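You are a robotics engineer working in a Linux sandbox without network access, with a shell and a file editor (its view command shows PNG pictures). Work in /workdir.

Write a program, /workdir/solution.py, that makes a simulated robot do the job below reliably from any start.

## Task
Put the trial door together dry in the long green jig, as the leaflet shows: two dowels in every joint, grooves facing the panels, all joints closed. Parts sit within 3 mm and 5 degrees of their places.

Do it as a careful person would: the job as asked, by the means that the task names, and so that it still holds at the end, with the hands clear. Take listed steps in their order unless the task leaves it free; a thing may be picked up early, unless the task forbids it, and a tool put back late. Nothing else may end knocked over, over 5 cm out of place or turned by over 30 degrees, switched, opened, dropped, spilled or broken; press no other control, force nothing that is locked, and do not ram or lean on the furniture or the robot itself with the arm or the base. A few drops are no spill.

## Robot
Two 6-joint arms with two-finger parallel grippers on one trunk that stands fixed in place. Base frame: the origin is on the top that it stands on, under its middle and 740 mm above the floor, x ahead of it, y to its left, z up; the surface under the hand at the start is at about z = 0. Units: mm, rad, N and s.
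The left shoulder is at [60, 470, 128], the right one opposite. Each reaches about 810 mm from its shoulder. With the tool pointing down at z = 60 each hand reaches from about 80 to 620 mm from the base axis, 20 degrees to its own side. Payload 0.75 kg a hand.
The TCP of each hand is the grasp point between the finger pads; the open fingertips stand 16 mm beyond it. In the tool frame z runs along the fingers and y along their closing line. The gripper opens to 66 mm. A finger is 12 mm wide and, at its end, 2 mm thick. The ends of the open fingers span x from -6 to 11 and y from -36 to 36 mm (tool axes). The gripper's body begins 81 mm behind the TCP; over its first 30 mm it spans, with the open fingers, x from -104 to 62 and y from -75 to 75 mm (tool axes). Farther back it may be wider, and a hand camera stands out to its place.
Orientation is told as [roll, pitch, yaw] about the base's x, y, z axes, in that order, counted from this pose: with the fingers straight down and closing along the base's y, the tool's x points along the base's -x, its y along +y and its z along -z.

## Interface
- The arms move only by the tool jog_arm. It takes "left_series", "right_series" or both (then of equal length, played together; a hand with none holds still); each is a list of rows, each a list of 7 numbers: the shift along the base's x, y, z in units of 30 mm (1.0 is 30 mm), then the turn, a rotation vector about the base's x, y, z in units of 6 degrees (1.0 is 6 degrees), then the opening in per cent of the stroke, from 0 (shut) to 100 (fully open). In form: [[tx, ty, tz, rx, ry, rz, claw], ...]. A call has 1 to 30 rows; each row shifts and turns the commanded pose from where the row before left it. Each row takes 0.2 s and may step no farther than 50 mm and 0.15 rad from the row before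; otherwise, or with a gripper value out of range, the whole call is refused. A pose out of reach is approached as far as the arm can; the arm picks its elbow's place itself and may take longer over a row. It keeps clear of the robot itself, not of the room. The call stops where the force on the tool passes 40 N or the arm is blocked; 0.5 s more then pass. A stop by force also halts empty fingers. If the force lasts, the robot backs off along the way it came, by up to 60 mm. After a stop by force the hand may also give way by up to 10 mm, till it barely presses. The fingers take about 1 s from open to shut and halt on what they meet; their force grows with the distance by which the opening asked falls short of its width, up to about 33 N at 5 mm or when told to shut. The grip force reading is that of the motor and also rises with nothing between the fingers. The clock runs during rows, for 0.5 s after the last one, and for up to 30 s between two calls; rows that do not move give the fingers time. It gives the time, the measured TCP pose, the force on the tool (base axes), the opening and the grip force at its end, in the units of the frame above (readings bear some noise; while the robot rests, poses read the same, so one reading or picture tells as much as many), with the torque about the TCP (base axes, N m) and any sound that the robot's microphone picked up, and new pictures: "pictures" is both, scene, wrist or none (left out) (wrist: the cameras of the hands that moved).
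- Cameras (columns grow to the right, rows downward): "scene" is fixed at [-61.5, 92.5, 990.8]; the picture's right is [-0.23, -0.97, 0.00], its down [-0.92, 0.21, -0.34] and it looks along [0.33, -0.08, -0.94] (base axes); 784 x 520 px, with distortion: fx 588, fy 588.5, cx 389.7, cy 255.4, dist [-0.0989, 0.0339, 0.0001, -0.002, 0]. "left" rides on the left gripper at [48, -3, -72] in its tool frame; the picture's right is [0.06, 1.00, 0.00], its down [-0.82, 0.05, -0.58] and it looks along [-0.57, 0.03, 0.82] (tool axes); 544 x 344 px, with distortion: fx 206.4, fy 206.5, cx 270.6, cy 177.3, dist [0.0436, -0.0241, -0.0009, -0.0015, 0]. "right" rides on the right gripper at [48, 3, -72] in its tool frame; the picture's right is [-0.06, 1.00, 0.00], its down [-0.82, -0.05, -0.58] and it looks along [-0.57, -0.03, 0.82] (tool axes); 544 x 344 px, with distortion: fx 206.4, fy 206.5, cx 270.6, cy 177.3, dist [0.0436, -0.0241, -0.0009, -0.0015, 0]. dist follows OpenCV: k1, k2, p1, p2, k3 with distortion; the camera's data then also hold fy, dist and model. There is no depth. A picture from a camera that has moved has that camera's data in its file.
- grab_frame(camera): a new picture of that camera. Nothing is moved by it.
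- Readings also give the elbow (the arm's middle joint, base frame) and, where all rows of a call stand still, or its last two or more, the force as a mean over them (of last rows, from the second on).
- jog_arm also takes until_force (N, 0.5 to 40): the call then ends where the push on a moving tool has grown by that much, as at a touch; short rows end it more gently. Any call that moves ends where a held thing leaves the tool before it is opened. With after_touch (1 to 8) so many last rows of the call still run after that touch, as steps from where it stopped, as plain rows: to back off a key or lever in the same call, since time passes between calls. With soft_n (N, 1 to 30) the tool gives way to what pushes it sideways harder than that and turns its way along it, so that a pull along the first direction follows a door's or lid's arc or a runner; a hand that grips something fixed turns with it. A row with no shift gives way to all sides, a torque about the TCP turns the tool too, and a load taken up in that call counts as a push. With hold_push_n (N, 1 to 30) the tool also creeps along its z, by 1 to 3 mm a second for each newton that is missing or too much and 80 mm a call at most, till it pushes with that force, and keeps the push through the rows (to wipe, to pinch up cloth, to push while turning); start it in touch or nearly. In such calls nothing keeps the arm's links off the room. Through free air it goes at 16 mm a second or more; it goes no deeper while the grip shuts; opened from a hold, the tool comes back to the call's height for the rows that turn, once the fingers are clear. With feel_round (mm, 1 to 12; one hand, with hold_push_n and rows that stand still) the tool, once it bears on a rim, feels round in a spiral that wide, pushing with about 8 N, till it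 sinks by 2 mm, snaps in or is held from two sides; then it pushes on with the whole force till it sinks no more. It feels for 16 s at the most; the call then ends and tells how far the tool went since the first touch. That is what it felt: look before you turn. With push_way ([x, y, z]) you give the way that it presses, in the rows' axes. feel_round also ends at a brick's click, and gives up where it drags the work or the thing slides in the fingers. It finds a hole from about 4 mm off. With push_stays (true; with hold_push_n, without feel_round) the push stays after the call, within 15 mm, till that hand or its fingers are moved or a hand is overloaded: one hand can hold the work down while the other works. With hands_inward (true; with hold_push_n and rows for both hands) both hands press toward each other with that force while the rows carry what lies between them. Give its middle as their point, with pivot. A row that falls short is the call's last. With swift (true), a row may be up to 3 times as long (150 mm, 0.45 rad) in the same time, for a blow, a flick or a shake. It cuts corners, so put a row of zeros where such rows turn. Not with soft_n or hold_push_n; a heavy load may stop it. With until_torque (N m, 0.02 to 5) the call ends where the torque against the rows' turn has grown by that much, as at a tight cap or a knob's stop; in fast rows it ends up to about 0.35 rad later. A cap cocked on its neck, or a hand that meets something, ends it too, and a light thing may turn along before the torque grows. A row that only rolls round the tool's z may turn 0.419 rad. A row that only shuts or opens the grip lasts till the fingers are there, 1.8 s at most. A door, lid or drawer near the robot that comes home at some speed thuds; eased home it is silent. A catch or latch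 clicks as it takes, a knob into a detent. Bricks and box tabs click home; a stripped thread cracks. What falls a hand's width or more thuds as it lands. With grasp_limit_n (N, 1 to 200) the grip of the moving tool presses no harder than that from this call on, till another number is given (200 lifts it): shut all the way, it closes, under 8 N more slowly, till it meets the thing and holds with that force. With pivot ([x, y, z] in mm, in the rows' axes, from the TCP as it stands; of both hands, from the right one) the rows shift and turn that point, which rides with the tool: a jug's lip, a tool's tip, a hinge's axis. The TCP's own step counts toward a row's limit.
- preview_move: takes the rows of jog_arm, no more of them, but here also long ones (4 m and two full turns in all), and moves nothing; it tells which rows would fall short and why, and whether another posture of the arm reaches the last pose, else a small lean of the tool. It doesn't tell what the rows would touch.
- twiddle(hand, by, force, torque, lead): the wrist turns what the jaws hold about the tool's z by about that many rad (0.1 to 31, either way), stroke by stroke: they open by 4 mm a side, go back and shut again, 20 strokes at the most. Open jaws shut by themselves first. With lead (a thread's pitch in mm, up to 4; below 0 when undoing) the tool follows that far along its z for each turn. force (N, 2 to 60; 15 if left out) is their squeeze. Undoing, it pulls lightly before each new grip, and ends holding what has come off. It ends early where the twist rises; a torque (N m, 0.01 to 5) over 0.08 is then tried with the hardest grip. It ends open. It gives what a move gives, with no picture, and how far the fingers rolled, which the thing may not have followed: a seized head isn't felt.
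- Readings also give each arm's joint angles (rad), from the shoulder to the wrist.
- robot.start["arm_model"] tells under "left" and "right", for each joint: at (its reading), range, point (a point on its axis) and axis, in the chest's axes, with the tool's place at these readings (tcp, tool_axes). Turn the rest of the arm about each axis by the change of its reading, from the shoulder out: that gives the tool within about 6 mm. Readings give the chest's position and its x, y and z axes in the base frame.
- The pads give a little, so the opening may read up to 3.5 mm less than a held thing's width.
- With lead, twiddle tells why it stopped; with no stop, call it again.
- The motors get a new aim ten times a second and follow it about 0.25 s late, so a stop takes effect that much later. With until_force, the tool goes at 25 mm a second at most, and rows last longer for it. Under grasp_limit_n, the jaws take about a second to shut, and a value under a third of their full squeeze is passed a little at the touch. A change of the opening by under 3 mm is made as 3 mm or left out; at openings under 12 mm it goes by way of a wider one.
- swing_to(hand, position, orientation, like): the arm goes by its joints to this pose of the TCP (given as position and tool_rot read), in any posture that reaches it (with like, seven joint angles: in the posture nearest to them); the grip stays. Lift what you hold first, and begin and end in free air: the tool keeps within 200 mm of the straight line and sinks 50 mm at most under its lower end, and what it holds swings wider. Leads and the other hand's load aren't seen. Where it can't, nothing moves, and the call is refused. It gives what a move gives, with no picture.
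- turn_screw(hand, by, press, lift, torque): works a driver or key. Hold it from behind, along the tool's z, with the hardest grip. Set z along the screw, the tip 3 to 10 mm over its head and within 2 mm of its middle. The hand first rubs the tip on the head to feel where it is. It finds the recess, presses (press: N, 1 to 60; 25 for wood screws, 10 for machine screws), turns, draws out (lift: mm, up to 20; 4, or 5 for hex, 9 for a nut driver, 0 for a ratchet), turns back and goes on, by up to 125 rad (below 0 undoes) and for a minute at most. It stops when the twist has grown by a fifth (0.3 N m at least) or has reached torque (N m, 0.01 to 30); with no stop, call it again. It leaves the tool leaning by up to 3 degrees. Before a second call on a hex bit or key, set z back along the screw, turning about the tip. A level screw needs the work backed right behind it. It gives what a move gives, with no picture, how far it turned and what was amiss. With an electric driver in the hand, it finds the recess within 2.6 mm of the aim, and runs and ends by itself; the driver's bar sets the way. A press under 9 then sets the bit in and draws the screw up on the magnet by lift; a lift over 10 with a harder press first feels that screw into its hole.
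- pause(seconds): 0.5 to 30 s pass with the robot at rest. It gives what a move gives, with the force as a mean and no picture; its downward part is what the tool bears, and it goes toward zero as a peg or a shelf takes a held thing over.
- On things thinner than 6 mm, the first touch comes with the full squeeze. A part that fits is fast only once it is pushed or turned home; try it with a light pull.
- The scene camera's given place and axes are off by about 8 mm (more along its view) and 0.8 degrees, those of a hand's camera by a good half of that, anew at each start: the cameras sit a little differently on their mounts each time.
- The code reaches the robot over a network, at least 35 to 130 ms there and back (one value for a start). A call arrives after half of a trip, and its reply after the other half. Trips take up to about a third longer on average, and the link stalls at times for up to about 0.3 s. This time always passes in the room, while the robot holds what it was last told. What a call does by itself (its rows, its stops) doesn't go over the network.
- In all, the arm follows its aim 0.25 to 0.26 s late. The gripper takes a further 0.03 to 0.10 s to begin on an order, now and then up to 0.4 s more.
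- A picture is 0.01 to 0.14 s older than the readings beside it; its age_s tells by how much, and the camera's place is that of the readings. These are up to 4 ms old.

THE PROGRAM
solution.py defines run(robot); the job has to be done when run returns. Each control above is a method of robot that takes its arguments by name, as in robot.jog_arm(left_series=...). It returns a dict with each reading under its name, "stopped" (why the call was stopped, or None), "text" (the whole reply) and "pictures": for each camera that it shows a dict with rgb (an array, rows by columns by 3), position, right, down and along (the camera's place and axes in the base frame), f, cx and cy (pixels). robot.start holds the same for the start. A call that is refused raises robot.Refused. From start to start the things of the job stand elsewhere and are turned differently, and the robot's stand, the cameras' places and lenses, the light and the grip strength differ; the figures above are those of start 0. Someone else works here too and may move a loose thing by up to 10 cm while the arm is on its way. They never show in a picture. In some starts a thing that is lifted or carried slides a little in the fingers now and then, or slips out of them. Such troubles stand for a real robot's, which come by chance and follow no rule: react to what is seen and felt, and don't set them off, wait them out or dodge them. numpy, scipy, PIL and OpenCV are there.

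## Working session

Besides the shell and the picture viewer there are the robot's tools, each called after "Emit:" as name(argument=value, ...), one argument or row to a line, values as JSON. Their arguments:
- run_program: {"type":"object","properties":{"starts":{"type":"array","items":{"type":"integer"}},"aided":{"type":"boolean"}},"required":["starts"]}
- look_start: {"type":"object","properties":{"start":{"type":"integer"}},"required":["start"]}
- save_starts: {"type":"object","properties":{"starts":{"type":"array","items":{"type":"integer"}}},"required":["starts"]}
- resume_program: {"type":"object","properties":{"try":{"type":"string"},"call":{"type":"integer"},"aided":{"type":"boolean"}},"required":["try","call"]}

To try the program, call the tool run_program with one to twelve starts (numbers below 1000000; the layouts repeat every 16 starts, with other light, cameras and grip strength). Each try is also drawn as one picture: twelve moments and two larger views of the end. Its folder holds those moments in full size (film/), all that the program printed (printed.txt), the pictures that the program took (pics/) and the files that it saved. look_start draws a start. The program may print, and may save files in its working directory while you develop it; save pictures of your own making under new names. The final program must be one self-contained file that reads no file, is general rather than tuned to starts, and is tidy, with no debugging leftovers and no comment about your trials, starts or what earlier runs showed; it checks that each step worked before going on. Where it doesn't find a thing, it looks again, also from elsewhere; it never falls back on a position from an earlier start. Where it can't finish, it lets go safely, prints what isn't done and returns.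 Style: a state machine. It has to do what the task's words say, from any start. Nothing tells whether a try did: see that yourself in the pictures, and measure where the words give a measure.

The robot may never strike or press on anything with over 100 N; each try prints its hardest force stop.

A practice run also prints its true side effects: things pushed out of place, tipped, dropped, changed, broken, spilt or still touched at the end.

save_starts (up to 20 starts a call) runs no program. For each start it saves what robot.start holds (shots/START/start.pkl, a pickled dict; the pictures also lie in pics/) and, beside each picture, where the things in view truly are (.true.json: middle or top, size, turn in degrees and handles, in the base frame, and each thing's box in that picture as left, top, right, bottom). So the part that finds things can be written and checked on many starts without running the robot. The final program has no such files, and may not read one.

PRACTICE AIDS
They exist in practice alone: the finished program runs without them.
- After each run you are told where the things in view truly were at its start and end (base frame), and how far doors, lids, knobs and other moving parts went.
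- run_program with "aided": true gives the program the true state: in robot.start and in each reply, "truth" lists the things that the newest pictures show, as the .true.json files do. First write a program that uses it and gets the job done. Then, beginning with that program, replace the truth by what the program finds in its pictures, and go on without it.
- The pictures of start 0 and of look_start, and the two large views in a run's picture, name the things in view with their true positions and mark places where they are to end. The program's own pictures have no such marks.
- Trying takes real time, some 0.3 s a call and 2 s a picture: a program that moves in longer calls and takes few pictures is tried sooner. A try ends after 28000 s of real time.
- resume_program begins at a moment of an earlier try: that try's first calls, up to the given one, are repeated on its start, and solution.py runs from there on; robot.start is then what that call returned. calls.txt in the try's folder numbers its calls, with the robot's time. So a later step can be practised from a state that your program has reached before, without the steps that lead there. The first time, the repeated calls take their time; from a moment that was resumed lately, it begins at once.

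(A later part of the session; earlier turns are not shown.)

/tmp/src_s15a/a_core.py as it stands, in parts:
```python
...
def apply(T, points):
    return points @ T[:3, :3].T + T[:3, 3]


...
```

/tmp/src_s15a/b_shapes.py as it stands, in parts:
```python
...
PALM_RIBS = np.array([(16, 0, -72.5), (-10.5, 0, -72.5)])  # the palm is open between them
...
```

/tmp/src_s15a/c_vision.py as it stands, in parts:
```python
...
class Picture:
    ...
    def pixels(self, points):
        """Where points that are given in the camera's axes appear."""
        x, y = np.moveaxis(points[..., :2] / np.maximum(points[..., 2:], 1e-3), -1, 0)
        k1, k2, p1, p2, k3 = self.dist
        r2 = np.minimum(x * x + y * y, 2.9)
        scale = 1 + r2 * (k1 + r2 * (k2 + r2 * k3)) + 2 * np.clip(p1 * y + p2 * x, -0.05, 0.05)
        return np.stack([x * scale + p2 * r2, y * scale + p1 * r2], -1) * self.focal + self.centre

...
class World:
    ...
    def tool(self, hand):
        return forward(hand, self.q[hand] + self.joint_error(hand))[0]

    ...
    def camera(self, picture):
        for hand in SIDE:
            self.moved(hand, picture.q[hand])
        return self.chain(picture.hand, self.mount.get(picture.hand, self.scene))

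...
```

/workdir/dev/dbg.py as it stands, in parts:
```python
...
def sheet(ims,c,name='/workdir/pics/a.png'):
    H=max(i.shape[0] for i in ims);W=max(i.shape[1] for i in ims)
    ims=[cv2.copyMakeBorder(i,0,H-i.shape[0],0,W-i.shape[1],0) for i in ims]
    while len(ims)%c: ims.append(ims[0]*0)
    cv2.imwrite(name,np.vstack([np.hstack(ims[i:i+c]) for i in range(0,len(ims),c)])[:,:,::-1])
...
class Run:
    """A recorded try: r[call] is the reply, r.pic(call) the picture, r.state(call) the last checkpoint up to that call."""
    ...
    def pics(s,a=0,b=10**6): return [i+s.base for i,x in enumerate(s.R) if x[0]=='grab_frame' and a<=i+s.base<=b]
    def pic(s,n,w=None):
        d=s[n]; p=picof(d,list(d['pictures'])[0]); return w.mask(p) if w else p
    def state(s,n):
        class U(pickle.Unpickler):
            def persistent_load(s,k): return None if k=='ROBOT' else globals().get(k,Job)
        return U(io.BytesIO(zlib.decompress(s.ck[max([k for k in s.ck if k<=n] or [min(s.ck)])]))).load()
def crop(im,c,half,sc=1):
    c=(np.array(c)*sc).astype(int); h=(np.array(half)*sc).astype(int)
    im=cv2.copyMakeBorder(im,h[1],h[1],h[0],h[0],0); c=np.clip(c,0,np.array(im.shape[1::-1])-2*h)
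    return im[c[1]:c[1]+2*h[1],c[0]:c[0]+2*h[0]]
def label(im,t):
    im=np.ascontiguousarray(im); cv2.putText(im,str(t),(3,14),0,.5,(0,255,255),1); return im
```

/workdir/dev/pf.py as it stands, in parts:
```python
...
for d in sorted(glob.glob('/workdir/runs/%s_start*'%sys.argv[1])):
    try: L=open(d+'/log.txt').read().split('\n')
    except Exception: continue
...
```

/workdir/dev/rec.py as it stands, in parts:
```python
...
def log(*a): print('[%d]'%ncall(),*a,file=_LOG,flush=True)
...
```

```bash
cd /workdir && dev/lr 045_start49 856 922 | grep -v "nudge\| grip"; echo; dev/lr 045_start53 738 793| grep -v "nudge\| grip"; echo;  dev/lr 045_start54 758 850| grep -v "nudge\| grip"
```

```text
[859] look [0.9 0.86]
[859] look part 0.92
[859] ## grasp dowel in the muntin t=1962
[863] width 4.6 21.5
[863] ## hoist dowel in the muntin t=1969
[866] look [0.9 0.81]
[866] look load 0.93
[866] held 55 [-0.01 -0.6 -0.54 -0.3 -0.06 -0. ]
[866] ## carry dowel in the muntin t=1973
[868] watch right 250 45 72 12
[872] wider 118.0 25 0.77
[872] look [0.79 0.8 0. 0.77 0.77]
[872] look load 0.83
[872] held [-0.1 -1.12 -0.77 -0.66 0.04 -0.01]
[872] ## poise dowel in the muntin t=1988
[882] wider 42.0 -5 0.6
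[882] look [0.69 0.81 0. 0.72 0.6 ]
[882] look load 0.75
[882] align [ 1.26 0.65 0. 0.32 0.4 -0.08]
[886] wider 118.0 5 0.86
[886] look [0.75 0.82 0. 0.86 0.66]
[886] look load 0.82
[886] align [-0.02 -0.32 0.08 -0.04 0.84 -0.2 ]
[886] ## lower dowel in the muntin t=2004
[887] lower [ 0.6 -0.44 19.46 0.2 0.81 -0.15] [-4.37 6.45 -0.88]
[888] lower () [ 0.75 -0.84 15.4 0.62 1.2 -0.21] [-3.61 5.09 3.47]
[888] ## push dowel in the muntin t=2008
[890] ## release dowel in the muntin t=2011
[892] ## press dowel in the muntin t=2014
[895] look [0.63 0.84]
[895] over left 16.0 [ 0.53 -0.36 23.38] [0.37 0.3 1.78]
[897] touch left 16.0 12.7 [-0.24 0.03 21.44]
[898] press 10 [0.8 1.1] l [ 1.48 -1.84 9.38] [0. 0. 0.]
[899] press 10 [0.8 1.1] l [ 0.31 -1.54 -0.42] [ 0. -0. 7.]
[900] press 14 [0.8 1.1] l [-0.55 -0.86 -2.65] [ 4. -7. 17.]
[901] press 18 [0.8 1.1] l [-1.37 -0.72 -4.86] [-0. -2. 16.]
[902] left at [-1.39 -0.47 -3.61] 13.0
[905] TROUBLE press the fingers have come off the part
[905] ## revisit dowel in the muntin t=2056
[905] ## check dowel in the muntin t=2056
[907] wider 118.0 -5 0.8
[907] look [0.73 0.83 0. 0.8 0.78]
[907] look door 0.63
[907] RESULT dowel in the muntin [-1.01 0.26 13.64 -0.3 -1.4 0.01] 0.63 -2.2
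[907] ## press dowel in the muntin t=2056
[910] look [0.57 0.85]
[910] over left 16.0 [-0.4 -0.46 22.9 ] [ 1.8 -1.95 3.64]
[912] touch left 16.0 13.0 [-1.02 0.51 22.22]
[913] press 10 [0.8 1.1] l [ 0.66 -2.41 10.22] [-2. 3. -1.]
[914] press 10 [0.8 1.1] l [ 1.38 -3.19 -3.65] [ 6. -8. 10.]
[915] left at [ 1.05 -3.02 -3.58] 13.0
[918] TROUBLE press the fingers have come off the part
[918] ## revisit dowel in the muntin t=2085
[918] ## check dowel in the muntin t=2085
[920] look [0.78 0.81 0. 0.85 0.86]
[920] look door 0.77
[920] RESULT dowel in the muntin [-1.18 0.38 13.63 -0.47 -1.77 0.01] 0.77 -1.7
[920] ## press dowel in the muntin t=2085

[741] look [0.89 0.77]
[741] look part 0.85
[741] ## grasp dowel in the left stile t=1715
[744] width 4.8 21.0
[744] ## hoist dowel in the left stile t=1721
[747] look [0.9 0.67]
[747] look load 0.95
[747] held 55 [ 0.04 -1.02 -0.78 -0.93 -0.03 0. ]
[747] ## carry dowel in the left stile t=1725
[749] watch right 210 45 82 12
[753] look [0.79 0.8 0. 0.78]
[753] look load 0.83
[753] held [-0. -1.07 -0.84 -1.04 0.07 -0. ]
[753] ## poise dowel in the left stile t=1744
[757] look [0.75 0.78 0. 0.81]
[757] look load 0.67
[757] align [ 0.29 -0.12 0. 0.5 -0.03 -0.04]
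[757] ## lower dowel in the left stile t=1748
[758] lower [ 0.87 -0.51 18.1 0.69 0.17 -0.08] [-2.99 2.66 -1.5 ]
[759] lower () [ 2. -0.65 14.89 1.18 0.42 -0.03] [-0.7 1.84 1.97]
[759] ## push dowel in the left stile t=1752
[761] ## release dowel in the left stile t=1755
[763] ## press dowel in the left stile t=1759
[766] look [0.76 0.82]
[766] over left 16.0 [-0.24 -0.38 23.79] [ 1.51 -0.78 3.32]
[768] touch left 16.0 13.2 [ 0.15 0.23 20.48]
[769] press 10 [0.8 1.1] l [ 0.23 -0.37 13.94] [-0. 1. 0.]
[770] press 10 [0.8 1.1] l [ 0.89 -0.37 7.4 ] [ 2. -2. 2.]
[771] press 10 [0.8 1.1] l [-0.79 -0.19 0.61] [-1. 1. 0.]
[772] press 14 [0.8 1.1] l [-0.67 -0.09 -6.43] [-2. 1. 3.]
[773] left at [-0.65 -0.15 -6.32] 13.4
[776] TROUBLE press the fingers have come off the part
[776] ## revisit dowel in the left stile t=1801
[776] ## check dowel in the left stile t=1801
[778] wider 42.0 -25 0.77
[778] look [0.75 0.8 0. 0.77]
[778] look door 0.41
[778] RESULT dowel in the left stile [ 0.02 0.11 10.34 0. 0. 0. ] 0.41 -0.1
[778] ## press dowel in the left stile t=1801
[781] look [0.79 0.78]
[781] over left 16.0 [ 0.23 0.63 22.02] [ 1.96 -1.16 3.69]
[783] touch left 16.0 13.0 [-0.29 0.59 20.45]
[784] press 10 [0.8 1.1] l [ 0.59 -0.72 14.16] [ 2. -1. 3.]
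[785] press 10 [0.8 1.1] l [ 0.15 -0.05 7.19] [ 1. -1. 1.]
[786] press 10 [0.8 1.1] l [0.31 0.07 0.51] [ 2. -2. 2.]
[787] press 14 [0.8 1.1] l [-1.06 -0.01 -6.74] [-1. 1. 4.]
[788] left at [-1.12 0.01 -6.67] 13.2
[791] TROUBLE press the fingers have come off the part
[791] ## revisit dowel in the left stile t=1843
[791] ## check dowel in the left stile t=1843
[793] look [0.82 0.78 0. 0.76]
[793] look door 0.45
[793] RESULT dowel in the left stile [ 0. 0.12 10.34 0. 0. 0. ] 0.45 -0.4
[793] ## press dowel in the left stile t=1843

[761] look [0.91 0.85]
[761] look part 0.87
[761] ## grasp dowel in the muntin t=1839
[763] width 4.5 32.6
[763] ## hoist dowel in the muntin t=1843
[766] look [0.91 0.84]
[766] look load 0.71
[766] held 55 [-0.17 -0.1 0.11 0.17 0.14 -0.01]
[766] ## carry dowel in the muntin t=1848
[768] watch right 250 45 72 12
[772] look [0.64 0.79 0. 0.9 0.82]
[772] look load 0.47
[772] held [-0.23 -0.05 0.25 0.31 0.18 -0.01]
[772] ## poise dowel in the muntin t=1863
[777] look [0.69 0.81 0. 0.93 0.85]
[777] wider 6.0 25 0.73
[777] look load 0.73
[777] align [-0.14 -4.64 2.27 -1.59 0.2 -0.67]
[783] look [0.7 0.79 0. 0.85 0.88]
[783] look load 0.62
[783] align [-0.25 0.14 -1.03 0.28 0.18 -0.14]
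[783] ## lower dowel in the muntin t=1876
[784] lower [ 0.24 -0.14 23.54 -0.19 -0.22 -0.15] [ 1.27 -0.95 7.48]
[785] lower () [ 0.32 -0.17 23.5 -0.15 -0.22 -0.15] [-4.07 6.48 5.18]
[786] lower (1.2, 1.2, 0.0) [ 1.2 -2.25 23.46 -0.41 -0.37 -0.28] [ 0.2 -0.04 10.17]
[786] TROUBLE lower the part does not enter
[786] ## lift dowel in the muntin t=1888
[790] look [0.65 0.81 0. 0.85 0.84]
[790] wider 6.0 -5 0.78
[790] look load 0.78
[790] ## poise dowel in the muntin t=1890
[794] look [0.71 0.78 0. 0.93 0.84]
[794] look load 0.6
[794] align [-0.05 0.61 -0.01 -0.77 0.21 -0.07]
[804] look [0.65 0.79 0. 0.92 0.85]
[804] look load 0.55
[804] align [ 0.16 -0.9 0.1 -1.48 0.06 -0.34]
[808] look [0.72 0.83 0. 0.88 0.84]
[808] look load 0.71
[808] align [ 0.39 0.61 0.48 -1.04 0.42 -0.12]
[812] look [0.71 0.8 0. 0.92 0.88]
[812] wider 6.0 -25 0.81
[812] look load 0.81
[812] align [-0. -2.87 -2.15 -1.33 0.19 -0.03]
[818] look [0.69 0.82 0. 0.9 0.84]
[818] look load 0.68
[818] align [-0.37 -0.04 -0.01 -0.66 0.3 -0.15]
[818] ## lower dowel in the muntin t=1921
[819] lower [ 0.08 -0.96 17.85 -0.63 0.31 -0.08] [ 2.04 -2.7 4.59]
[820] lower () [ 0.35 -1.43 14.93 -0.36 0.53 -0.11] [ 0.89 -0.86 7.04]
[820] ## push dowel in the muntin t=1926
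[822] ## release dowel in the muntin t=1929
[824] ## press dowel in the muntin t=1932
[827] look [0.74 0.85]
[827] over left -10.5 [ 0.92 -0.33 22.78] [ 1.84 -2.35 4.18]
[829] touch left -10.5 13.4 [ 0.24 -0.16 21.72]
[830] press 10 [0.8 1.1] l [ 0.43 -0.52 8.57] [-2. 4. -1.]
[831] press 10 [0.8 1.1] l [ 0.8 -0.41 -4.84] [-4. 7. 1.]
[832] left at [ 0.88 -0.21 -4.88] 13.4
[835] TROUBLE press the fingers have come off the part
[835] ## revisit dowel in the muntin t=1961
[835] ## check dowel in the muntin t=1961
[837] wider 42.0 -5 0.86
[837] look [0.66 0.78 0. 0.86 0.88]
[837] look door 0.5
[837] RESULT dowel in the muntin [ 0.21 -0.01 15.06 0. 0.27 0. ] 0.5 0.9
[837] ## press dowel in the muntin t=1961
[840] look [0.7 0.84]
[840] over left -10.5 [ 0.41 -0.07 24.16] [ 1.56 -1.93 3.82]
[842] touch left -10.5 13.4 [ 0.33 1.13 20.8 ]
[843] press 10 [0.8 1.1] l [ 1.06 -1.42 8.96] [0. 0. 1.]
[844] press 10 [0.8 1.1] l [ 1.43 -1.47 -4.82] [ 1. -1. 6.]
[845] left at [ 1.33 -1.47 -4.84] 13.4
[848] TROUBLE press the fingers have come off the part
[848] ## revisit dowel in the muntin t=1992
[848] ## check dowel in the muntin t=1992
[850] look [0.74 0.81 0. 0.88 0.87]
[850] look door 0.42
[850] RESULT dowel in the muntin [ 0.03 0.01 15. -0.03 -0.02 0. ] 0.42 0.6
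[850] ## press dowel in the muntin t=1992
```

```bash
cd /workdir && cat dev/z.py dev/sh.py dev/dbg.py
```

```text
"""z.py cols scale half run:call[o][@z] ...: crops round the present seat (o = overlay)"""
exec(open('/workdir/dev/dbg.py').read())
ims=[]; sc=float(sys.argv[2]); half=int(sys.argv[3]); R={}
for a in sys.argv[4:]:
    if ':' in a: name,a=a.split(':')
    a,*z=a.split('@'); r=R.setdefault(name,None) or Run(name); R[name]=r
    n=max(r.pics(0,int(a.rstrip('o')))); j=r.state(n); w=j.world; p=r.pic(n,w)
    im=overlay(w,p,sc) if a.endswith('o') else cv2.resize(p.rgb,None,fx=sc,fy=sc,interpolation=cv2.INTER_CUBIC)
    cam=w.camera(p)[0]; pt=np.array([0,0,float(z[0]) if z else 25.])+j.lip()
    c=p.pixels(apply(inv(cam)@j.seat(),pt)); im=crop(im,c,(half,half),sc)
    if cam[2,1]>0: im=im[::-1,::-1]
    ims.append(label(im,name[-2:]+':'+str(n)))
sheet(ims,int(sys.argv[1]))
"""sh.py run cols scale call... : overlays of the world as it stood after each picture (call suffixed r = raw)"""
exec(open('/workdir/dev/dbg.py').read()); exec(open('/workdir/dev/x0.py').read())
r=Run(sys.argv[1]); ims=[]; sc=float(sys.argv[3])
for a in sys.argv[4:]:
    a,*c=a.split(':'); n=max(r.pics(0,int(a.rstrip('r')))); p=r.pic(n)
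    if a.endswith('r'): im=cv2.resize(p.rgb,None,fx=sc,fy=sc,interpolation=cv2.INTER_CUBIC)
    else:
        s=r.state(n); w=getattr(s,'w',None) or s.world; w.mask(p); im=overlay(w,p,sc)
    if c: c=list(map(int,c[0].split(','))); im=crop(im,c[:2],c[2:],sc)
    ims.append(label(im,n))
sheet(ims,int(sys.argv[2]))
import sys,pickle,glob,time
import os
if os.path.exists("/workdir/pics/a.png"): os.remove("/workdir/pics/a.png")
exec(''.join(open(f).read() for f in sorted(glob.glob('/workdir/src/[a-z]_*.py'))))
np.set_printoptions(precision=2,suppress=True,linewidth=200)
def toolof(d,h): return pose(d[h+'_position'],Rotation.from_euler('xyz',d[h+'_tool_rot']).as_matrix()@TOOL_DOWN)
def picof(d,c):
    return Picture(c,d['pictures'][c],d)
def worldof(d):
    return World(picof(d,'scene').told,{h:inv(toolof(d,h))@picof(d,h).told for h in SIDE},{h:read_posture(d,h) for h in SIDE})
def sheet(ims,c,name='/workdir/pics/a.png'):
    H=max(i.shape[0] for i in ims);W=max(i.shape[1] for i in ims)
    ims=[cv2.copyMakeBorder(i,0,H-i.shape[0],0,W-i.shape[1],0) for i in ims]
    while len(ims)%c: ims.append(ims[0]*0)
    cv2.imwrite(name,np.vstack([np.hstack(ims[i:i+c]) for i in range(0,len(ims),c)])[:,:,::-1])
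def overlay(w,p,sc=2,bodies=None):
    im=p.rgb.copy(); im[~p.free]=im[~p.free]//2+np.uint8([0,0,60])
    im=cv2.resize(im,None,fx=sc,fy=sc,interpolation=cv2.INTER_CUBIC)
    for b in bodies or w.bodies:
        P=w.outline(p,b)[0]; q=np.round((p.pixels(apply(w.view(p,b)[0],P))+.5)*sc-.5).astype(int); [cv2.circle(im,(int(a),int(b)),int(sc//3),(255,0,255),-1) for a,b in q]
    return im
def loadrec(run):
    R=pickle.load(open(f'/workdir/runs/{run}/rec.pkl','rb')); out=[]; last=None
    for n,k,r in R:
        if 'time_s' in r: last=r
        d=dict(last); d.update(call=n,args=k,text=r['text'],pictures={c:dict(p,rgb=cv2.imdecode(p['rgb'],1)) for c,p in r['pictures'].items()}); out.append(d)
    return out
def extra(t): return [l for l in t.split('\n') if not l.startswith(('left_','right_','chest','time_s')) and 'joints allow' not in l]
import io,zlib
def fmt(T): return '%s %s'%(np.round(T[:3,3],1),np.round(Rotation.from_matrix(T[:3,:3]).as_euler('xyz',degrees=True),2))
def fd(d): return np.round(np.r_[d[:3],d[3:]/DEG],2)
def unpack(run,name):
    return pickle.loads(b''.join(open(f,'rb').read() for f in sorted(glob.glob(f'/workdir/runs/{run}/{name}.*'))))
class Run:
    """A recorded try: r[call] is the reply, r.pic(call) the picture, r.state(call) the last checkpoint up to that call."""
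    def __init__(s,name):
        s.R=unpack(name,'rec'); s.base,s.ck=unpack(name,'ck')
    def __getitem__(s,n):
        i=n-s.base; c,k,r=s.R[i]; last=next(x[2] for x in s.R[i::-1] if 'time_s' in x[2])
        return dict(last,call=c,args=k,text=r['text'],pictures={c:dict(p,rgb=cv2.imdecode(p['rgb'],1)) for c,p in r['pictures'].items()})
    def pics(s,a=0,b=10**6): return [i+s.base for i,x in enumerate(s.R) if x[0]=='grab_frame' and a<=i+s.base<=b]
    def pic(s,n,w=None):
        d=s[n]; p=picof(d,list(d['pictures'])[0]); return w.mask(p) if w else p
    def state(s,n):
        class U(pickle.Unpickler):
            def persistent_load(s,k): return None if k=='ROBOT' else globals().get(k,Job)
        return U(io.BytesIO(zlib.decompress(s.ck[max([k for k in s.ck if k<=n] or [min(s.ck)])]))).load()
def crop(im,c,half,sc=1):
    c=(np.array(c)*sc).astype(int); h=(np.array(half)*sc).astype(int)
    im=cv2.copyMakeBorder(im,h[1],h[1],h[0],h[0],0); c=np.clip(c,0,np.array(im.shape[1::-1])-2*h)
    return im[c[1]:c[1]+2*h[1],c[0]:c[0]+2*h[0]]
def label(im,t):
    im=np.ascontiguousarray(im); cv2.putText(im,str(t),(3,14),0,.5,(0,255,255),1); return im
```

```bash
cd /workdir && python3 dev/z.py 4 4 45 045_start49:885 906 907 986 045_start53:756 777 778 868 045_start54:817 836 837 915
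```

```text
(no output)
```

View /workdir/pics/a.png

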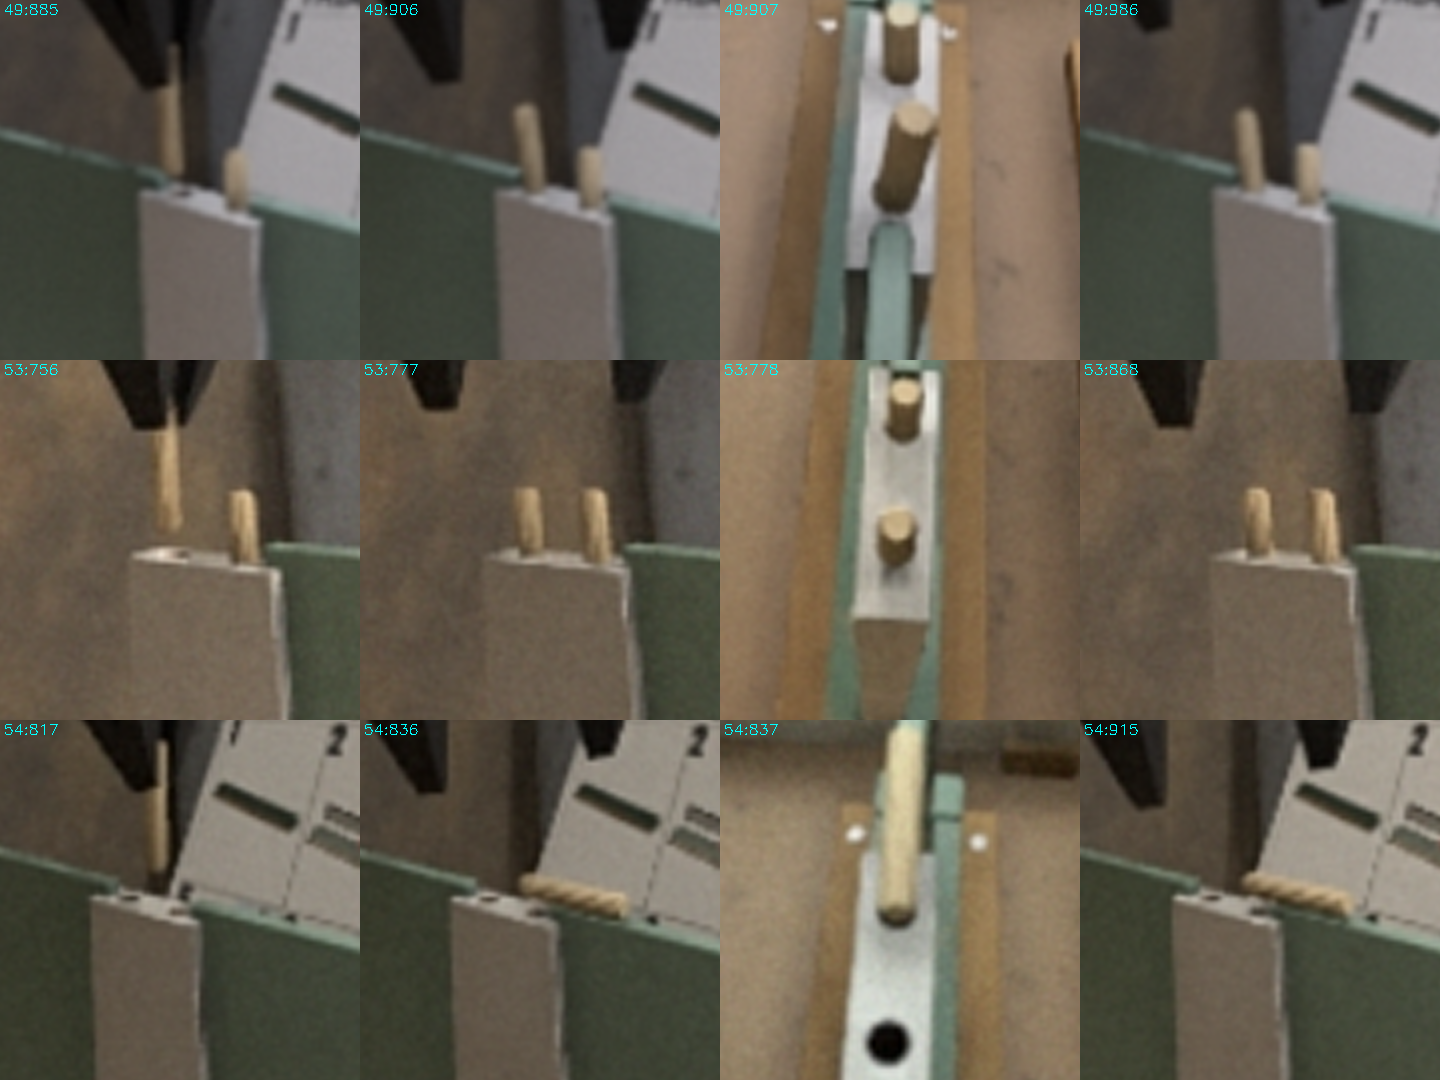

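```bash
cd /workdir && cat > dev/palm.py <<'E'
"""palm.py RUNNO: table of the upper dowels' lowering and palm presses"""
import sys,glob,re
for d in sorted(glob.glob('/workdir/runs/%s_*'%sys.argv[1])):
    out=None
    for l in open(d+'/log.txt'):
        l=re.sub(' +',' ',l.strip())
        if 'CHECKPOINT carry dowel in the' in l: out=d[-2:]+' '+l.split(']')[0][1:]+' '+l.split('the ')[1][:6]
        if out is None: continue
        v=[[float(x) for x in m.split()] for m in re.findall(r'\[([-\d. e]+)\]',l)[1:]]
        if '] lower' in l: out+=' L%.1f'%v[0][2]
        if '] over' in l: out+=' | %s %s'%(l.split()[2][0],l.split()[3])
        if '] press' in l: out+=' %s:(%.1f %.1f) %.1f'%(l.split()[2],*v[1])
        if 'TROUBLE' in l: out+=' T'
        if 'RESULT' in l:
            print(out[:230],'=> %.1f'%v[0][2],l.split(']')[-1]); out=None
E
python3 dev/palm.py 045
```

```text
49 717 left s L17.5 L13.2 | l -10.5 10:(0.4 0.1) 11.6 10:(-0.1 0.1) 3.8 10:(0.1 -0.7) 0.1 14:(-0.3 -0.6) -0.1 18:(-0.8 0.1) -0.4 => -0.1  0.85 0.4
49 762 left s L17.3 L12.5 | l 16.0 10:(0.1 -0.6) 13.4 10:(-0.3 -0.5) 4.6 10:(0.9 -0.5) -0.0 14:(-0.6 0.0) -0.2 18:(-0.9 0.1) -0.4 => 0.1  0.93 -0.6
49 805 muntin L19.0 L16.6 | l -10.5 10:(-0.1 -1.3) 13.2 10:(0.3 -0.8) 8.7 10:(0.1 -0.3) 7.3 14:(0.1 -0.3) 2.6 18:(0.2 -0.2) -1.6 18:(-0.1 -0.9) -1.2 => 0.1  0.89 0.5
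49 866 muntin L19.5 L15.4 | l 16.0 10:(1.5 -1.8) 9.4 10:(0.3 -1.5) -0.4 14:(-0.6 -0.9) -2.6 18:(-1.4 -0.7) -4.9 T => 13.6  0.63 -2.2
50 659 left s L16.9 L13.2 | l -10.5 10:(0.1 -0.5) 11.0 10:(-0.2 -0.4) 2.8 14:(0.7 -1.5) -0.9 18:(0.2 -0.5) -1.0 => 0.3  0.8 0.1
50 705 left s L19.5 L14.6 | l 16.0 10:(0.3 -0.0) 12.0 10:(-0.0 -0.8) 4.3 10:(0.9 0.3) -0.6 14:(0.8 0.5) -0.8 18:(-0.9 0.8) -0.6 => -0.3  0.81 -0.3
50 752 muntin L19.6 L11.6 | l -10.5 10:(1.6 -2.3) 5.8 10:(-0.8 -1.9) -1.7 14:(-1.4 -0.7) -1.6 18:(-0.9 -0.3) -2.0 => 0.2  0.72 -1.5
50 792 muntin L20.0 L19.6 L15.9 | r -10.5 10:(0.7 1.3) 14.3 10:(0.3 0.4) 12.7 14:(0.2 0.3) 10.7 18:(-0.2 -0.5) 8.2 21:(-0.3 -0.5) 5.9 24:(0.8 -0.6) 1.5 24:(1.1 -0.2) -1.3 24:(0.1 -0.7) -1.4 => 0.6  0.83 -0.0
50 846 right  L19.3 L16.3 | r -10.5 10:(-0.3 0.2) 13.6 10:(0.2 1.4) 10.8 14:(-0.3 1.2) 7.4 18:(-0.2 0.6) 2.4 18:(-0.3 0.5) -1.1 18:(-0.3 0.6) -1.2 => -0.1  0.59 0.1
50 890 right  L19.5 L18.6 | r 16.0 10:(0.6 0.9) 15.8 10:(0.8 0.4) 13.2 14:(0.7 0.2) 12.5 18:(0.9 -0.5) 10.5 21:(0.4 -0.1) 8.0 24:(1.1 -0.1) 3.6 24:(0.2 -0.4) -0.9 24:(0.3 -0.0) -0.8 => 0.7  0.73 0.5
51 849 left s L16.8 L12.6 | l -10.5 10:(-0.1 0.5) 10.2 10:(0.2 -0.0) 1.1 14:(0.9 -0.3) -1.4 18:(-0.5 -1.3) -1.6 => 0.2  0.8 -0.2
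51 892 left s L18.0 L13.7 | l 16.0 10:(0.3 -0.4) 10.0 10:(-0.4 -1.2) 2.1 14:(0.5 -0.2) -1.0 18:(0.4 0.0) -1.3 => 0.3  0.82 -0.1
51 941 muntin L19.9 L19.0 | r -10.5 10:(0.4 1.1) 12.8 10:(0.3 1.2) 11.8 14:(-0.7 0.4) 9.9 18:(-0.4 0.4) 8.3 21:(0.2 -0.1) 4.6 24:(1.0 0.7) -1.3 24:(-0.9 0.2) -1.2 => 0.3  0.85 -0.3
51 998 muntin L17.9 L10.3 | l -10.5 10:(1.2 -1.7) 6.5 10:(-0.1 -1.6) -1.3 14:(-1.9 -0.4) -2.0 18:(-2.0 0.2) -2.0 => 0.0  0.91 -1.5
51 1040 right  L19.4 L17.0 | r -10.5 10:(-0.3 -0.1) 15.2 14:(-0.4 0.7) 12.6 18:(0.2 0.3) 9.6 21:(0.1 -0.2) 6.0 24:(0.6 -0.1) 2.3 24:(0.1 0.4) -1.0 24:(-0.1 0.6) -1.1 => -0.0  0.74 -0.5
51 1095 right  L19.2 L18.4 | r 16.0 10:(-0.2 0.6) 16.6 10:(-0.0 1.6) 13.9 14:(-0.1 0.7) 12.5 18:(-0.0 0.1) 11.8 21:(0.6 0.1) 10.6 24:(-0.2 -0.0) 9.7 27:(-0.7 -1.1) 5.5 27:(0.8 -0.7) 3.2 27:(0.4 -0.8) -0.0 27:(0.7 -0.5) -0.8 27:(0. => 0.2  0.94 -0.5
52 620 left s L19.4 L14.7 | l -10.5 10:(0.4 -0.5) 12.6 10:(0.3 -0.2) 3.8 10:(0.6 -1.0) -1.1 14:(-0.1 -1.2) -1.4 18:(0.3 -0.6) -1.4 => 0.1  0.95 -0.2
52 667 left s L18.5 L13.1 | l 16.0 10:(0.4 -0.0) 11.2 10:(-0.7 0.0) 3.8 10:(0.7 -0.0) -0.9 14:(0.2 -0.0) -1.1 18:(0.7 -0.4) -1.2 => 0.1  0.8 0.1
52 710 muntin L17.3 L11.0 | l -10.5 10:(1.1 -0.8) 3.5 10:(0.2 -0.8) -1.5 14:(-1.2 0.1) -1.3 18:(-1.1 0.5) -1.6 => -0.1  0.76 -0.6
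52 751 muntin L20.7 L19.3 L16.5 | r -10.5 10:(0.3 0.1) 13.4 10:(0.3 -0.0) 10.2 14:(0.3 -0.4) 6.0 14:(1.1 0.2) 1.5 18:(0.9 -0.2) -0.1 18:(0.4 -0.4) -0.0 => 0.2  0.91 0.2
52 797 right  L19.6 L16.9 | r -10.5 10:(0.6 1.0) 15.4 10:(-1.0 1.3) 11.9 14:(-0.6 0.9) 7.9 14:(-0.4 -0.4) 3.6 14:(-0.8 0.3) 0.3 18:(-0.3 -0.0) -0.6 18:(-0.4 0.0) -1.0 18:(-1.1 -0.0) -1.0 => -0.2  0.89 -0.8
52 847 right  L19.0 L18.6 | r 16.0 10:(-0.1 -0.0) 16.2 14:(-0.2 1.3) 13.5 18:(-0.6 0.2) 12.8 21:(0.3 -0.2) 11.3 24:(0.1 -0.2) 10.2 27:(-0.3 -0.1) 7.9 28:(-0.2 -0.4) 5.0 28:(0.2 -0.8) 0.6 28:(-0.1 -0.7) -0.5 28:(-0.4 -0.4) -0.8 => 0.2  0.77 -0.0
53 702 left s L18.6 L15.2 | l -10.5 10:(0.4 -0.3) 12.0 10:(0.2 0.0) 4.3 10:(-0.1 -0.6) -0.5 14:(-0.6 -0.5) -0.7 18:(-0.7 -0.4) -0.6 => 0.1  0.79 0.4
53 747 left s L18.1 L14.9 | l 16.0 10:(0.2 -0.4) 13.9 10:(0.9 -0.4) 7.4 10:(-0.8 -0.2) 0.6 14:(-0.7 -0.1) -6.4 T => 10.3  0.41 -0.1
54 681 left s L19.1 L15.3 | l -10.5 10:(0.1 0.2) 14.0 10:(0.6 0.1) 6.7 10:(-0.3 -0.4) 0.0 14:(-0.2 -1.2) -1.1 18:(-0.5 -0.1) -1.3 => 0.2  0.9 0.8
54 725 left s L19.1 L15.3 | l 16.0 10:(0.3 0.1) 13.1 10:(-0.3 0.2) 6.8 10:(-0.8 -0.2) 1.6 14:(-0.1 -0.3) -1.0 18:(0.3 -0.1) -1.1 => -0.1  0.79 0.3
54 766 muntin L23.5 L23.5 L23.5 T L17.9 L14.9 | l -10.5 10:(0.4 -0.5) 8.6 10:(0.8 -0.4) -4.8 T => 15.1  0.5 0.9
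55 688 left s L17.8 L15.6 | l -10.5 10:(0.9 -0.5) 14.4 10:(-0.3 -0.0) 8.4 10:(-0.0 -0.0) 2.2 14:(-0.1 -0.6) -1.1 18:(-0.1 -0.6) -1.3 => 0.2  0.92 -0.4
55 729 left s L18.2 L15.5 | l 16.0 10:(0.3 0.2) 15.0 10:(0.5 -0.1) 10.0 10:(-0.4 0.2) 4.1 10:(-0.1 0.9) -0.6 14:(-0.1 0.9) -1.0 18:(0.0 0.4) -1.3 => 0.2  0.72 -0.2
55 775 muntin L19.6 L17.1 | l -10.5 10:(0.8 -1.1) 13.9 10:(-0.6 -0.2) 10.9 14:(-0.8 -0.1) 7.9 18:(-0.5 -0.6) 3.4 18:(-0.6 -0.7) -1.0 18:(-0.9 -0.3) -1.4 => -0.2  0.95 0.2
55 843 muntin L19.0 L16.6 | l 16.0 10:(-0.2 -0.5) 13.0 10:(0.3 -0.0) 11.2 14:(1.0 0.2) 8.9 18:(1.1 0.6) 4.1 18:(1.3 0.4) -0.8 18:(-0.0 0.1) -1.6 18:(-0.7 -0.1) -1.4 => 0.2  0.9 -0.3
55 886 right  L20.0 L17.4 | r -10.5 10:(0.4 0.3) 14.2 10:(-0.3 0.7) 11.2 14:(-0.2 1.3) 8.1 18:(-0.1 0.2) 2.6 18:(0.1 0.2) -0.7 18:(-0.8 -0.3) -1.1 18:(-0.2 0.5) -1.3 => 0.2  0.83 -0.2
55 931 right  L19.3 L18.8 | r 16.0 10:(0.6 1.0) 15.9 10:(0.2 -0.4) 13.5 14:(0.2 -0.7) 12.3 18:(0.7 -0.8) 11.0 21:(0.3 -1.0) 9.9 24:(1.0 -0.9) 7.1 27:(2.2 -1.1) -0.4 27:(1.0 -0.5) -0.7 => 0.1  0.88 0.5
56 614 left s L17.6 L13.3 | l -10.5 10:(0.1 0.2) 11.8 10:(0.1 -0.1) 4.3 10:(-0.6 -0.0) -0.8 14:(-0.8 -0.3) -1.3 18:(-0.4 -0.0) -1.4 => 0.3  0.93 -0.3
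56 654 left s L19.4 L12.9 | l 16.0 10:(-0.0 -0.2) 14.1 10:(-0.1 -1.1) 7.5 10:(-0.8 0.3) 0.7 14:(0.1 0.7) -1.1 18:(0.0 0.3) -1.3 => 0.1  0.86 -0.3
56 696 muntin L19.9 L16.7 | l -10.5 10:(0.4 -0.6) 12.7 10:(0.2 0.0) 9.5 14:(0.8 0.2) 3.3 14:(0.7 -0.2) -1.0 18:(-0.5 0.0) -1.2 => 0.3  0.85 0.7
56 774 muntin L19.7 L19.5 L16.8 | l 16.0 10:(0.6 -0.1) 15.2 10:(0.7 0.5) 13.7 14:(0.5 0.8) 13.4 18:(1.0 0.7) 12.8 21:(1.3 0.6) 12.5 24:(1.2 0.6) 11.9 27:(1.6 0.8) 11.1 28:(1.6 0.5) 10.3 28:(2.9 0.1) 9.7 28:(2.4 -0.1) 8.7 28:(2.5 - => -0.1  0.59 1.4
56 833 right  L20.0 L19.9 L17.4 | r -10.5 10:(-0.3 -0.2) 15.4 10:(-0.1 1.0) 12.6 14:(-0.5 0.7) 10.9 18:(-0.7 0.8) 8.8 21:(-0.2 -0.2) 5.9 24:(0.1 0.5) 1.2 24:(-0.2 -0.0) -1.1 24:(-0.5 0.5) -1.6 24:(-0.6 0.9) -1.7 => 0.2  0.72 0.0
56 883 right  L19.6 L18.0 | r 16.0 10:(1.2 0.9) 13.8 10:(0.6 0.2) 11.9 14:(0.3 -0.7) 10.1 18:(1.2 -0.3) 4.8 18:(0.0 -0.5) 0.3 18:(-0.3 -0.7) -1.2 18:(-0.8 -0.6) -1.4 => 0.4  0.74 -0.6
57 609 left s L19.1 L14.1 | l -10.5 10:(0.1 -0.7) 11.4 10:(0.0 -0.2) 1.8 14:(-0.1 -1.5) -1.1 18:(-0.7 -1.2) -1.3 => 0.6  0.88 -0.4
57 651 left s L17.6 L11.3 | l 16.0 10:(-0.2 0.1) 8.9 10:(0.2 -0.2) -0.0 14:(0.7 0.4) -1.1 18:(0.0 -0.0) -1.1 => 0.1  0.9 -0.8
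57 696 muntin L19.9 L10.9 | l -10.5 10:(1.2 -1.7) 11.7 10:(0.7 -1.5) -1.3 14:(-2.0 -0.5) -1.4 18:(-1.6 -0.3) -1.3 => 0.2  0.67 -2.2
57 738 muntin L19.8 L19.5 L17.2 | r -10.5 10:(1.1 1.5) 14.3 10:(0.3 -0.1) 12.5 14:(0.6 -0.3) 10.4 18:(0.7 -0.6) 7.3 21:(1.6 -0.3) 4.5 24:(1.1 0.1) -0.4 24:(-0.0 0.1) -0.3 => 0.6  0.84 0.2
57 786 right  L18.6 L16.6 | r -10.5 10:(-0.4 0.3) 13.2 10:(-0.1 0.6) 12.0 14:(-1.0 0.0) 10.0 18:(-0.1 -0.1) 7.0 21:(0.3 0.1) 3.5 24:(-0.2 0.4) -1.1 24:(-0.2 0.3) -1.1 => 0.5  0.91 -0.3
57 834 right  L19.2 L18.9 | r 16.0 10:(0.0 1.5) 15.8 10:(0.3 0.2) 12.9 14:(-0.9 1.7) 12.6 18:(-0.6 0.6) 11.8 21:(-0.0 -0.1) 10.2 24:(0.2 -0.6) 8.1 27:(-0.2 -0.7) 4.0 27:(1.3 -0.1) 0.6 27:(-0.0 -0.3) -1.1 27:(0.2 0.1) -1.1 => 0.5  0.92 -0.3
60 737 left s L18.1 L13.3 | l -10.5 10:(0.2 -0.4) 10.1 10:(-0.3 0.1) 0.8 14:(-0.9 -0.9) -1.0 18:(-1.4 -0.9) -1.1 => 0.3  0.7 -0.2
60 784 left s L18.8 L14.6 | l 16.0 10:(0.8 -0.2) 12.7 10:(-1.1 0.2) 5.0 10:(0.1 0.3) -0.0 14:(0.0 0.3) -0.5 18:(-0.8 0.6) -0.5 => 0.1  0.85 -0.5
60 826 muntin L19.3 L16.9 | l -10.5 10:(1.0 -1.0) 15.5 10:(-0.1 -0.5) 13.7 14:(-0.7 -0.9) 11.9 18:(0.0 -0.9) 8.9 21:(-0.2 -0.5) 4.7 21:(0.0 -0.3) 1.9 21:(0.9 -0.2) -0.7 21:(-0.1 -0.0) -0.7 => 0.4  0.76 0.3
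60 874 muntin L18.6 L16.2 | l 16.0 10:(0.5 -0.8) 15.1 10:(0.0 -0.3) 12.8 14:(0.2 0.4) 10.4 18:(0.9 0.9) 4.3 18:(0.6 1.0) -0.3 18:(0.1 0.5) -0.8 18:(-0.2 0.7) -1.0 => 0.1  0.86 0.2
60 930 right  L19.5 L16.4 | r -10.5 10:(1.0 1.1) 14.2 10:(-0.5 1.1) 11.9 14:(-0.7 -0.3) 9.6 18:(0.2 0.4) 6.2 21:(-0.2 -0.9) -0.4 21:(-0.1 -0.4) -1.6 21:(-0.0 -0.1) -1.5 => 0.5  0.8 0.1
60 979 right  L19.0 L16.7 | r 16.0 10:(0.2 1.1) 14.8 10:(-0.3 0.4) 12.9 14:(-0.4 -0.2) 11.9 18:(0.1 -0.0) 10.0 21:(0.4 -0.4) 7.7 24:(0.7 -0.7) 3.0 24:(0.6 -0.2) 0.4 24:(0.7 -0.2) -1.0 24:(0.4 -0.3) -1.1 => 0.2  0.77 0.7
```

```bash
cd /workdir; cat dev/x9.py; tail -n 40 runs/044_start40/log.txt | cut -c1-150
```

```text
CAP=900
@recorded
def run(robot):
    job=Job(robot); rig=job.rig; w=job.world
    job.visits['survey']=1; job.survey(); job.take_stock()
    for h in SIDE: rig.travel(h,HOME[h])
    panel=min((b for b in w.bodies if b.shape is PANEL),key=lambda b:w.place(b)[1,3])
    if w.place(job.jig)[1,3]<25:
        T=pose((300,60,260),pointing(-90,70)); rig.arms['left'].opening=13.; rig.travel('left',T)
        for heading,slant in ((90,90),(90,70),(60,90),(90,50)):
            axes=pointing(heading,slant-12); sight=pointing(heading,slant)[:,2]*190
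            V=pose(apply(T,-75*Z)-sight-axes@w.mount['right'].value[:3,3],axes)
            if Space(rig,'right',opening=66.).room(V)<3: log('skip',heading,Space(rig,'right',opening=66.).room(V)); continue
            rig.travel('right',V)
            for o in (13.,40.): rig.jaws('left',o); rig.picture('right'); save(job)
        return
    h='right'; P=w.place(panel); P=P if P[0,1]>0 else P@HALF_TURN
    axes=P[:3,:3]@pointing(90,-14)
    rig.arms[h].opening=30.
    def at(x,z): return pose(apply(P,(0,PANEL_WIDE/2,PANEL_HIGH)),axes)@pose((-x,0,-z))
    rig.travel(h,at(-20,40)); track(w,job.look([h]),panel,(0.5,0.3,0.3,0.001,0.004,0.004))
    P=w.place(panel); P=P if P[0,1]>0 else P@HALF_TURN
    rig.go(h,at(-20,-55),step=10)
    for o,xs in ((13.,(30,24,18,12,6,0,-6,-12,-18)),):
        rig.jaws(h,o)
        for x in xs:
            rig.go(h,at(x,-55),step=8); rig.go(h,at(x,-77),step=2)
            out=[]
            for k in range(3):
                rig.sweep(h,rig.sink(h,PALM,0.5),PALM,(),6); out.append((apply(inv(w.tool(h))@P,(0,PANEL_WIDE/2,PANEL_HIGH)).round(1),rig.force(h)[2].round()))
            log('palm',o,x,*[v for p in out for v in p]); rig.go(h,at(x,-55),step=8)
[28]    fit [ 12. 346.  42.] [ 187.1 -195.8    4.6] [ 0.02  0.21 90.09] 57
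[28]    fit [ 12. 346.  42.] [ 187.8 -195.9    4.8] [ 0.06  0.19 90.11] 56
[28]    fit [ 12. 346.  42.] [ 184.4 -195.9    4.2] [ 0.01  0.12 90.1 ] 55
[28]    fit [ 12. 346.  42.] [499.3   5.6   1.7] [-0.12 -1.36 24.87] 53
[28]    fit [ 12. 346.  42.] [500.3   4.3   1.6] [-0.24 -1.43 25.04] 52
[28]    fit [ 12. 346.  42.] [344.5 342.    3.6] [ 0.23 -0.37 24.76] 51
[28]    fit [ 12. 346.  42.] [344.5 341.6   3.9] [-0.06 -0.34 24.73] 50
[28]    fit [ 12. 346.  42.] [344.5 342.1   3.7] [ 0.2  -0.36 24.7 ] 50
[28]    fit [ 12. 346.  42.] [ 560.3 -196.3    2.8] [-0.11  0.28 89.99] 47
[28]    fit [ 12. 346.  42.] [ 559.8 -195.9    2.7] [-0.25  0.2  90.08] 46
[28]    fit [ 12.    42.   180.05] [269.7 386.5   4.6] [  0.21  -0.38 180.  ] 89
[28]    fit [ 12.    42.   180.05] [420.  387.5   3.7] [-0.08  0.26 -0.58] 88
[28]    fit [ 12.    42.   180.05] [344.4 385.5   4.3] [-0.64  0.38 -0.12] 87
[28]    fit [  5. 118. 189.] [ 356.1 -264.9    4. ] [-0.08  1.05 90.02] 77
[28]    fit [  5. 118. 189.] [ 356.3 -322.9    8.6] [-0.38 -0.4  89.95] 71
[28]    fit [  5. 118. 189.] [ 359.7 -333.3    9.8] [ -0.62  -0.68 101.33] 50
[32]    fit [ 12.    42.   180.05] [420.8 387.1   3.2] [-0.2   0.16 -0.17] 90
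[32]    fit [ 12.    42.   180.05] [269.7 386.4   4.3] [   0.25   -0.35 -179.86] 89
[32]    fit [ 12.    42.   180.05] [345.  385.6   4.2] [-0.47  0.32 -0.29] 86
[32] bores [0.17 0.98] ends [[0.33, 1.0], [0.54, 0.99], [0.44, 0.28]]
[32] jig [325.3  51.9  -1.7] [-0.17  0.11  0.01] [array([ 1.01,  0.57, -0.35, -3.41, -1.1 , -2.69]), array([ 0.4 ,  0.28, -0.86, -1.68, -0.62, -2.13])
[32] [ 24.  351.   42.3] [-99.6  -0.4   0.7] [-0.07 -0.24  0.03]
[ 12. 346.  42.] [ 98.  119.2   2.1] [ 0.17 -1.36 24.53]
[ 12. 346.  42.] [  46.1 -248.4    5.9] [-0.04 -0.08 89.96]
[  5. 118. 189.] [  30.3 -317.4    5. ] [-0.21  0.93 89.94]
[  5. 118. 189.] [  30.6 -375.2    8.9] [-0.5  -0.59 89.83]
[ 12.    42.   180.05] [ 95.7 335.2   6. ] [-0.04  0.07 -0.23]
[ 12.    42.   180.05] [-55.4 334.5   6.9] [   0.1    -0.26 -179.85]
[ 12.    42.   180.05] [ 20.  333.5   6.9] [  0.37  -0.22 179.75]
[37]   look [0.7 0. ]
[44] palm 13.0 30 [ 32.2   0.8 -77.8] 3.0 [ 32.4   0.7 -78. ] 8.0 [ 32.3   0.8 -78.1] 8.0
[50] palm 13.0 24 [ 26.    0.4 -79.5] 5.0 [ 26.    0.4 -79.8] 8.0 [ 26.1   0.4 -79.8] 8.0
[56] palm 13.0 18 [ 21.2   0.8 -80.8] 1.0 [ 21.2   0.9 -81. ] 8.0 [ 21.3   0.8 -81.1] 7.0
[62] palm 13.0 12 [ 13.1  -1.1 -73.2] 8.0 [ 13.8  -1.3 -73.1] 8.0 [ 13.9  -1.3 -73. ] 8.0
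[68] palm 13.0 6 [  7.8  -1.9 -73.9] 6.0 [  8.6  -2.5 -73.8] 7.0 [  9.6  -3.1 -73.6] 7.0
[74] palm 13.0 0 [  2.4   0.1 -75.3] 8.0 [  3.1  -0.3 -74.9] 8.0 [  3.6  -0.3 -75. ] 6.0
[80] palm 13.0 -6 [ -4.4  -1.2 -76.6] 3.0 [ -3.9  -1.3 -76.6] 6.0 [ -3.4  -1.3 -76.6] 6.0
[86] palm 13.0 -12 [ -9.   -1.2 -73.1] 6.0 [ -7.1  -1.9 -72.4] 6.0 [ -5.8  -2.5 -72.4] 7.0
[92] palm 13.0 -18 [-14.3  -0.3 -72.7] 6.0 [-12.9  -0.7 -72.4] 8.0 [-11.4  -1.6 -72.1] 6.0
[93] real 191.32844829559326
```

```bash
cd /workdir && grep -h "touch left 16\|touch right 16" runs/045_start*/log.txt | awk '{print $3,$4,$5}' | sort | uniq -c | tr '\n' ';'; grep -c . runs/044_start40/log.txt; ls runs/043_start34/pics | tail -n 12; tail -n 14 runs/043_start34/log.txt | cut -c1-100
```

```text
      1 left 16.0 12.5;      6 left 16.0 12.7;      2 left 16.0 12.9;      5 left 16.0 13.0;      2 left 16.0 13.2;      2 left 16.0 13.3;      2 left 16.0 13.4;      2 left 16.0 13.5;      3 left 16.0 13.7;      1 left 16.0 13.8;      1 right 16.0 12.5;      1 right 16.0 12.6;      1 right 16.0 13.0;      1 right 16.0 13.1;      2 right 16.0 13.3;      1 right 16.0 13.4;50
050_right.json
050_right.png
052_right.json
052_right.png
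056_right.json
056_right.png
058_right.json
058_right.png
063_right.json
063_right.png
065_right.json
065_right.png
[ 12. 346.  42.] [  46.9 -248.3    5.3] [-0.16  0.25 89.97]
[  5. 118. 189.] [  30.4 -317.1    5.7] [-0.22  1.34 90.04]
[  5. 118. 189.] [  31.4 -373.7    5.8] [-0.37 -1.07 89.88]
[ 12.    42.   180.05] [ 95.7 335.2   5.7] [-0.19 -0.11 -0.3 ]
[ 12.    42.   180.05] [-54.4 335.2   5.8] [   0.16    0.16 -179.97]
[ 12.    42.   180.05] [ 20.6 334.1   6.4] [  0.44   0.1  179.51]
[39] CHECKPOINT 
[41] CHECKPOINT 
[44] CHECKPOINT 
[46] CHECKPOINT 
[50] CHECKPOINT 
[52] CHECKPOINT 
[52] skip 90 -1000.0
[52] real 143.7207214832306
```

```bash
cd /workdir && cat > /tmp/p1.py <<'E'
exec(open('/workdir/dev/dbg.py').read())
r=Run('043_start34'); ims=[]
for n in r.pics(37,60):
    j=r.state(n); w=j.world; p=r.pic(n,w); cam=w.camera(p)[0]; V=inv(cam)@w.tool('left'); sc=6
    im=cv2.resize(np.uint8(255*(p.rgb/255.)**0.55),None,fx=sc,fy=sc,interpolation=cv2.INTER_CUBIC)
    for pt in PALM_RIBS:
        q=(p.pixels(apply(V,pt))+.5)*sc; cv2.circle(im,(int(q[0]),int(q[1])),3,(255,0,255),-1)
    ims.append(label(crop(im,p.pixels(apply(V,np.array([3,0,-72.]))),(42,42),sc),n))
sheet(ims,3)
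E
python3 /tmp/p1.py
```

```text
(no output)
```

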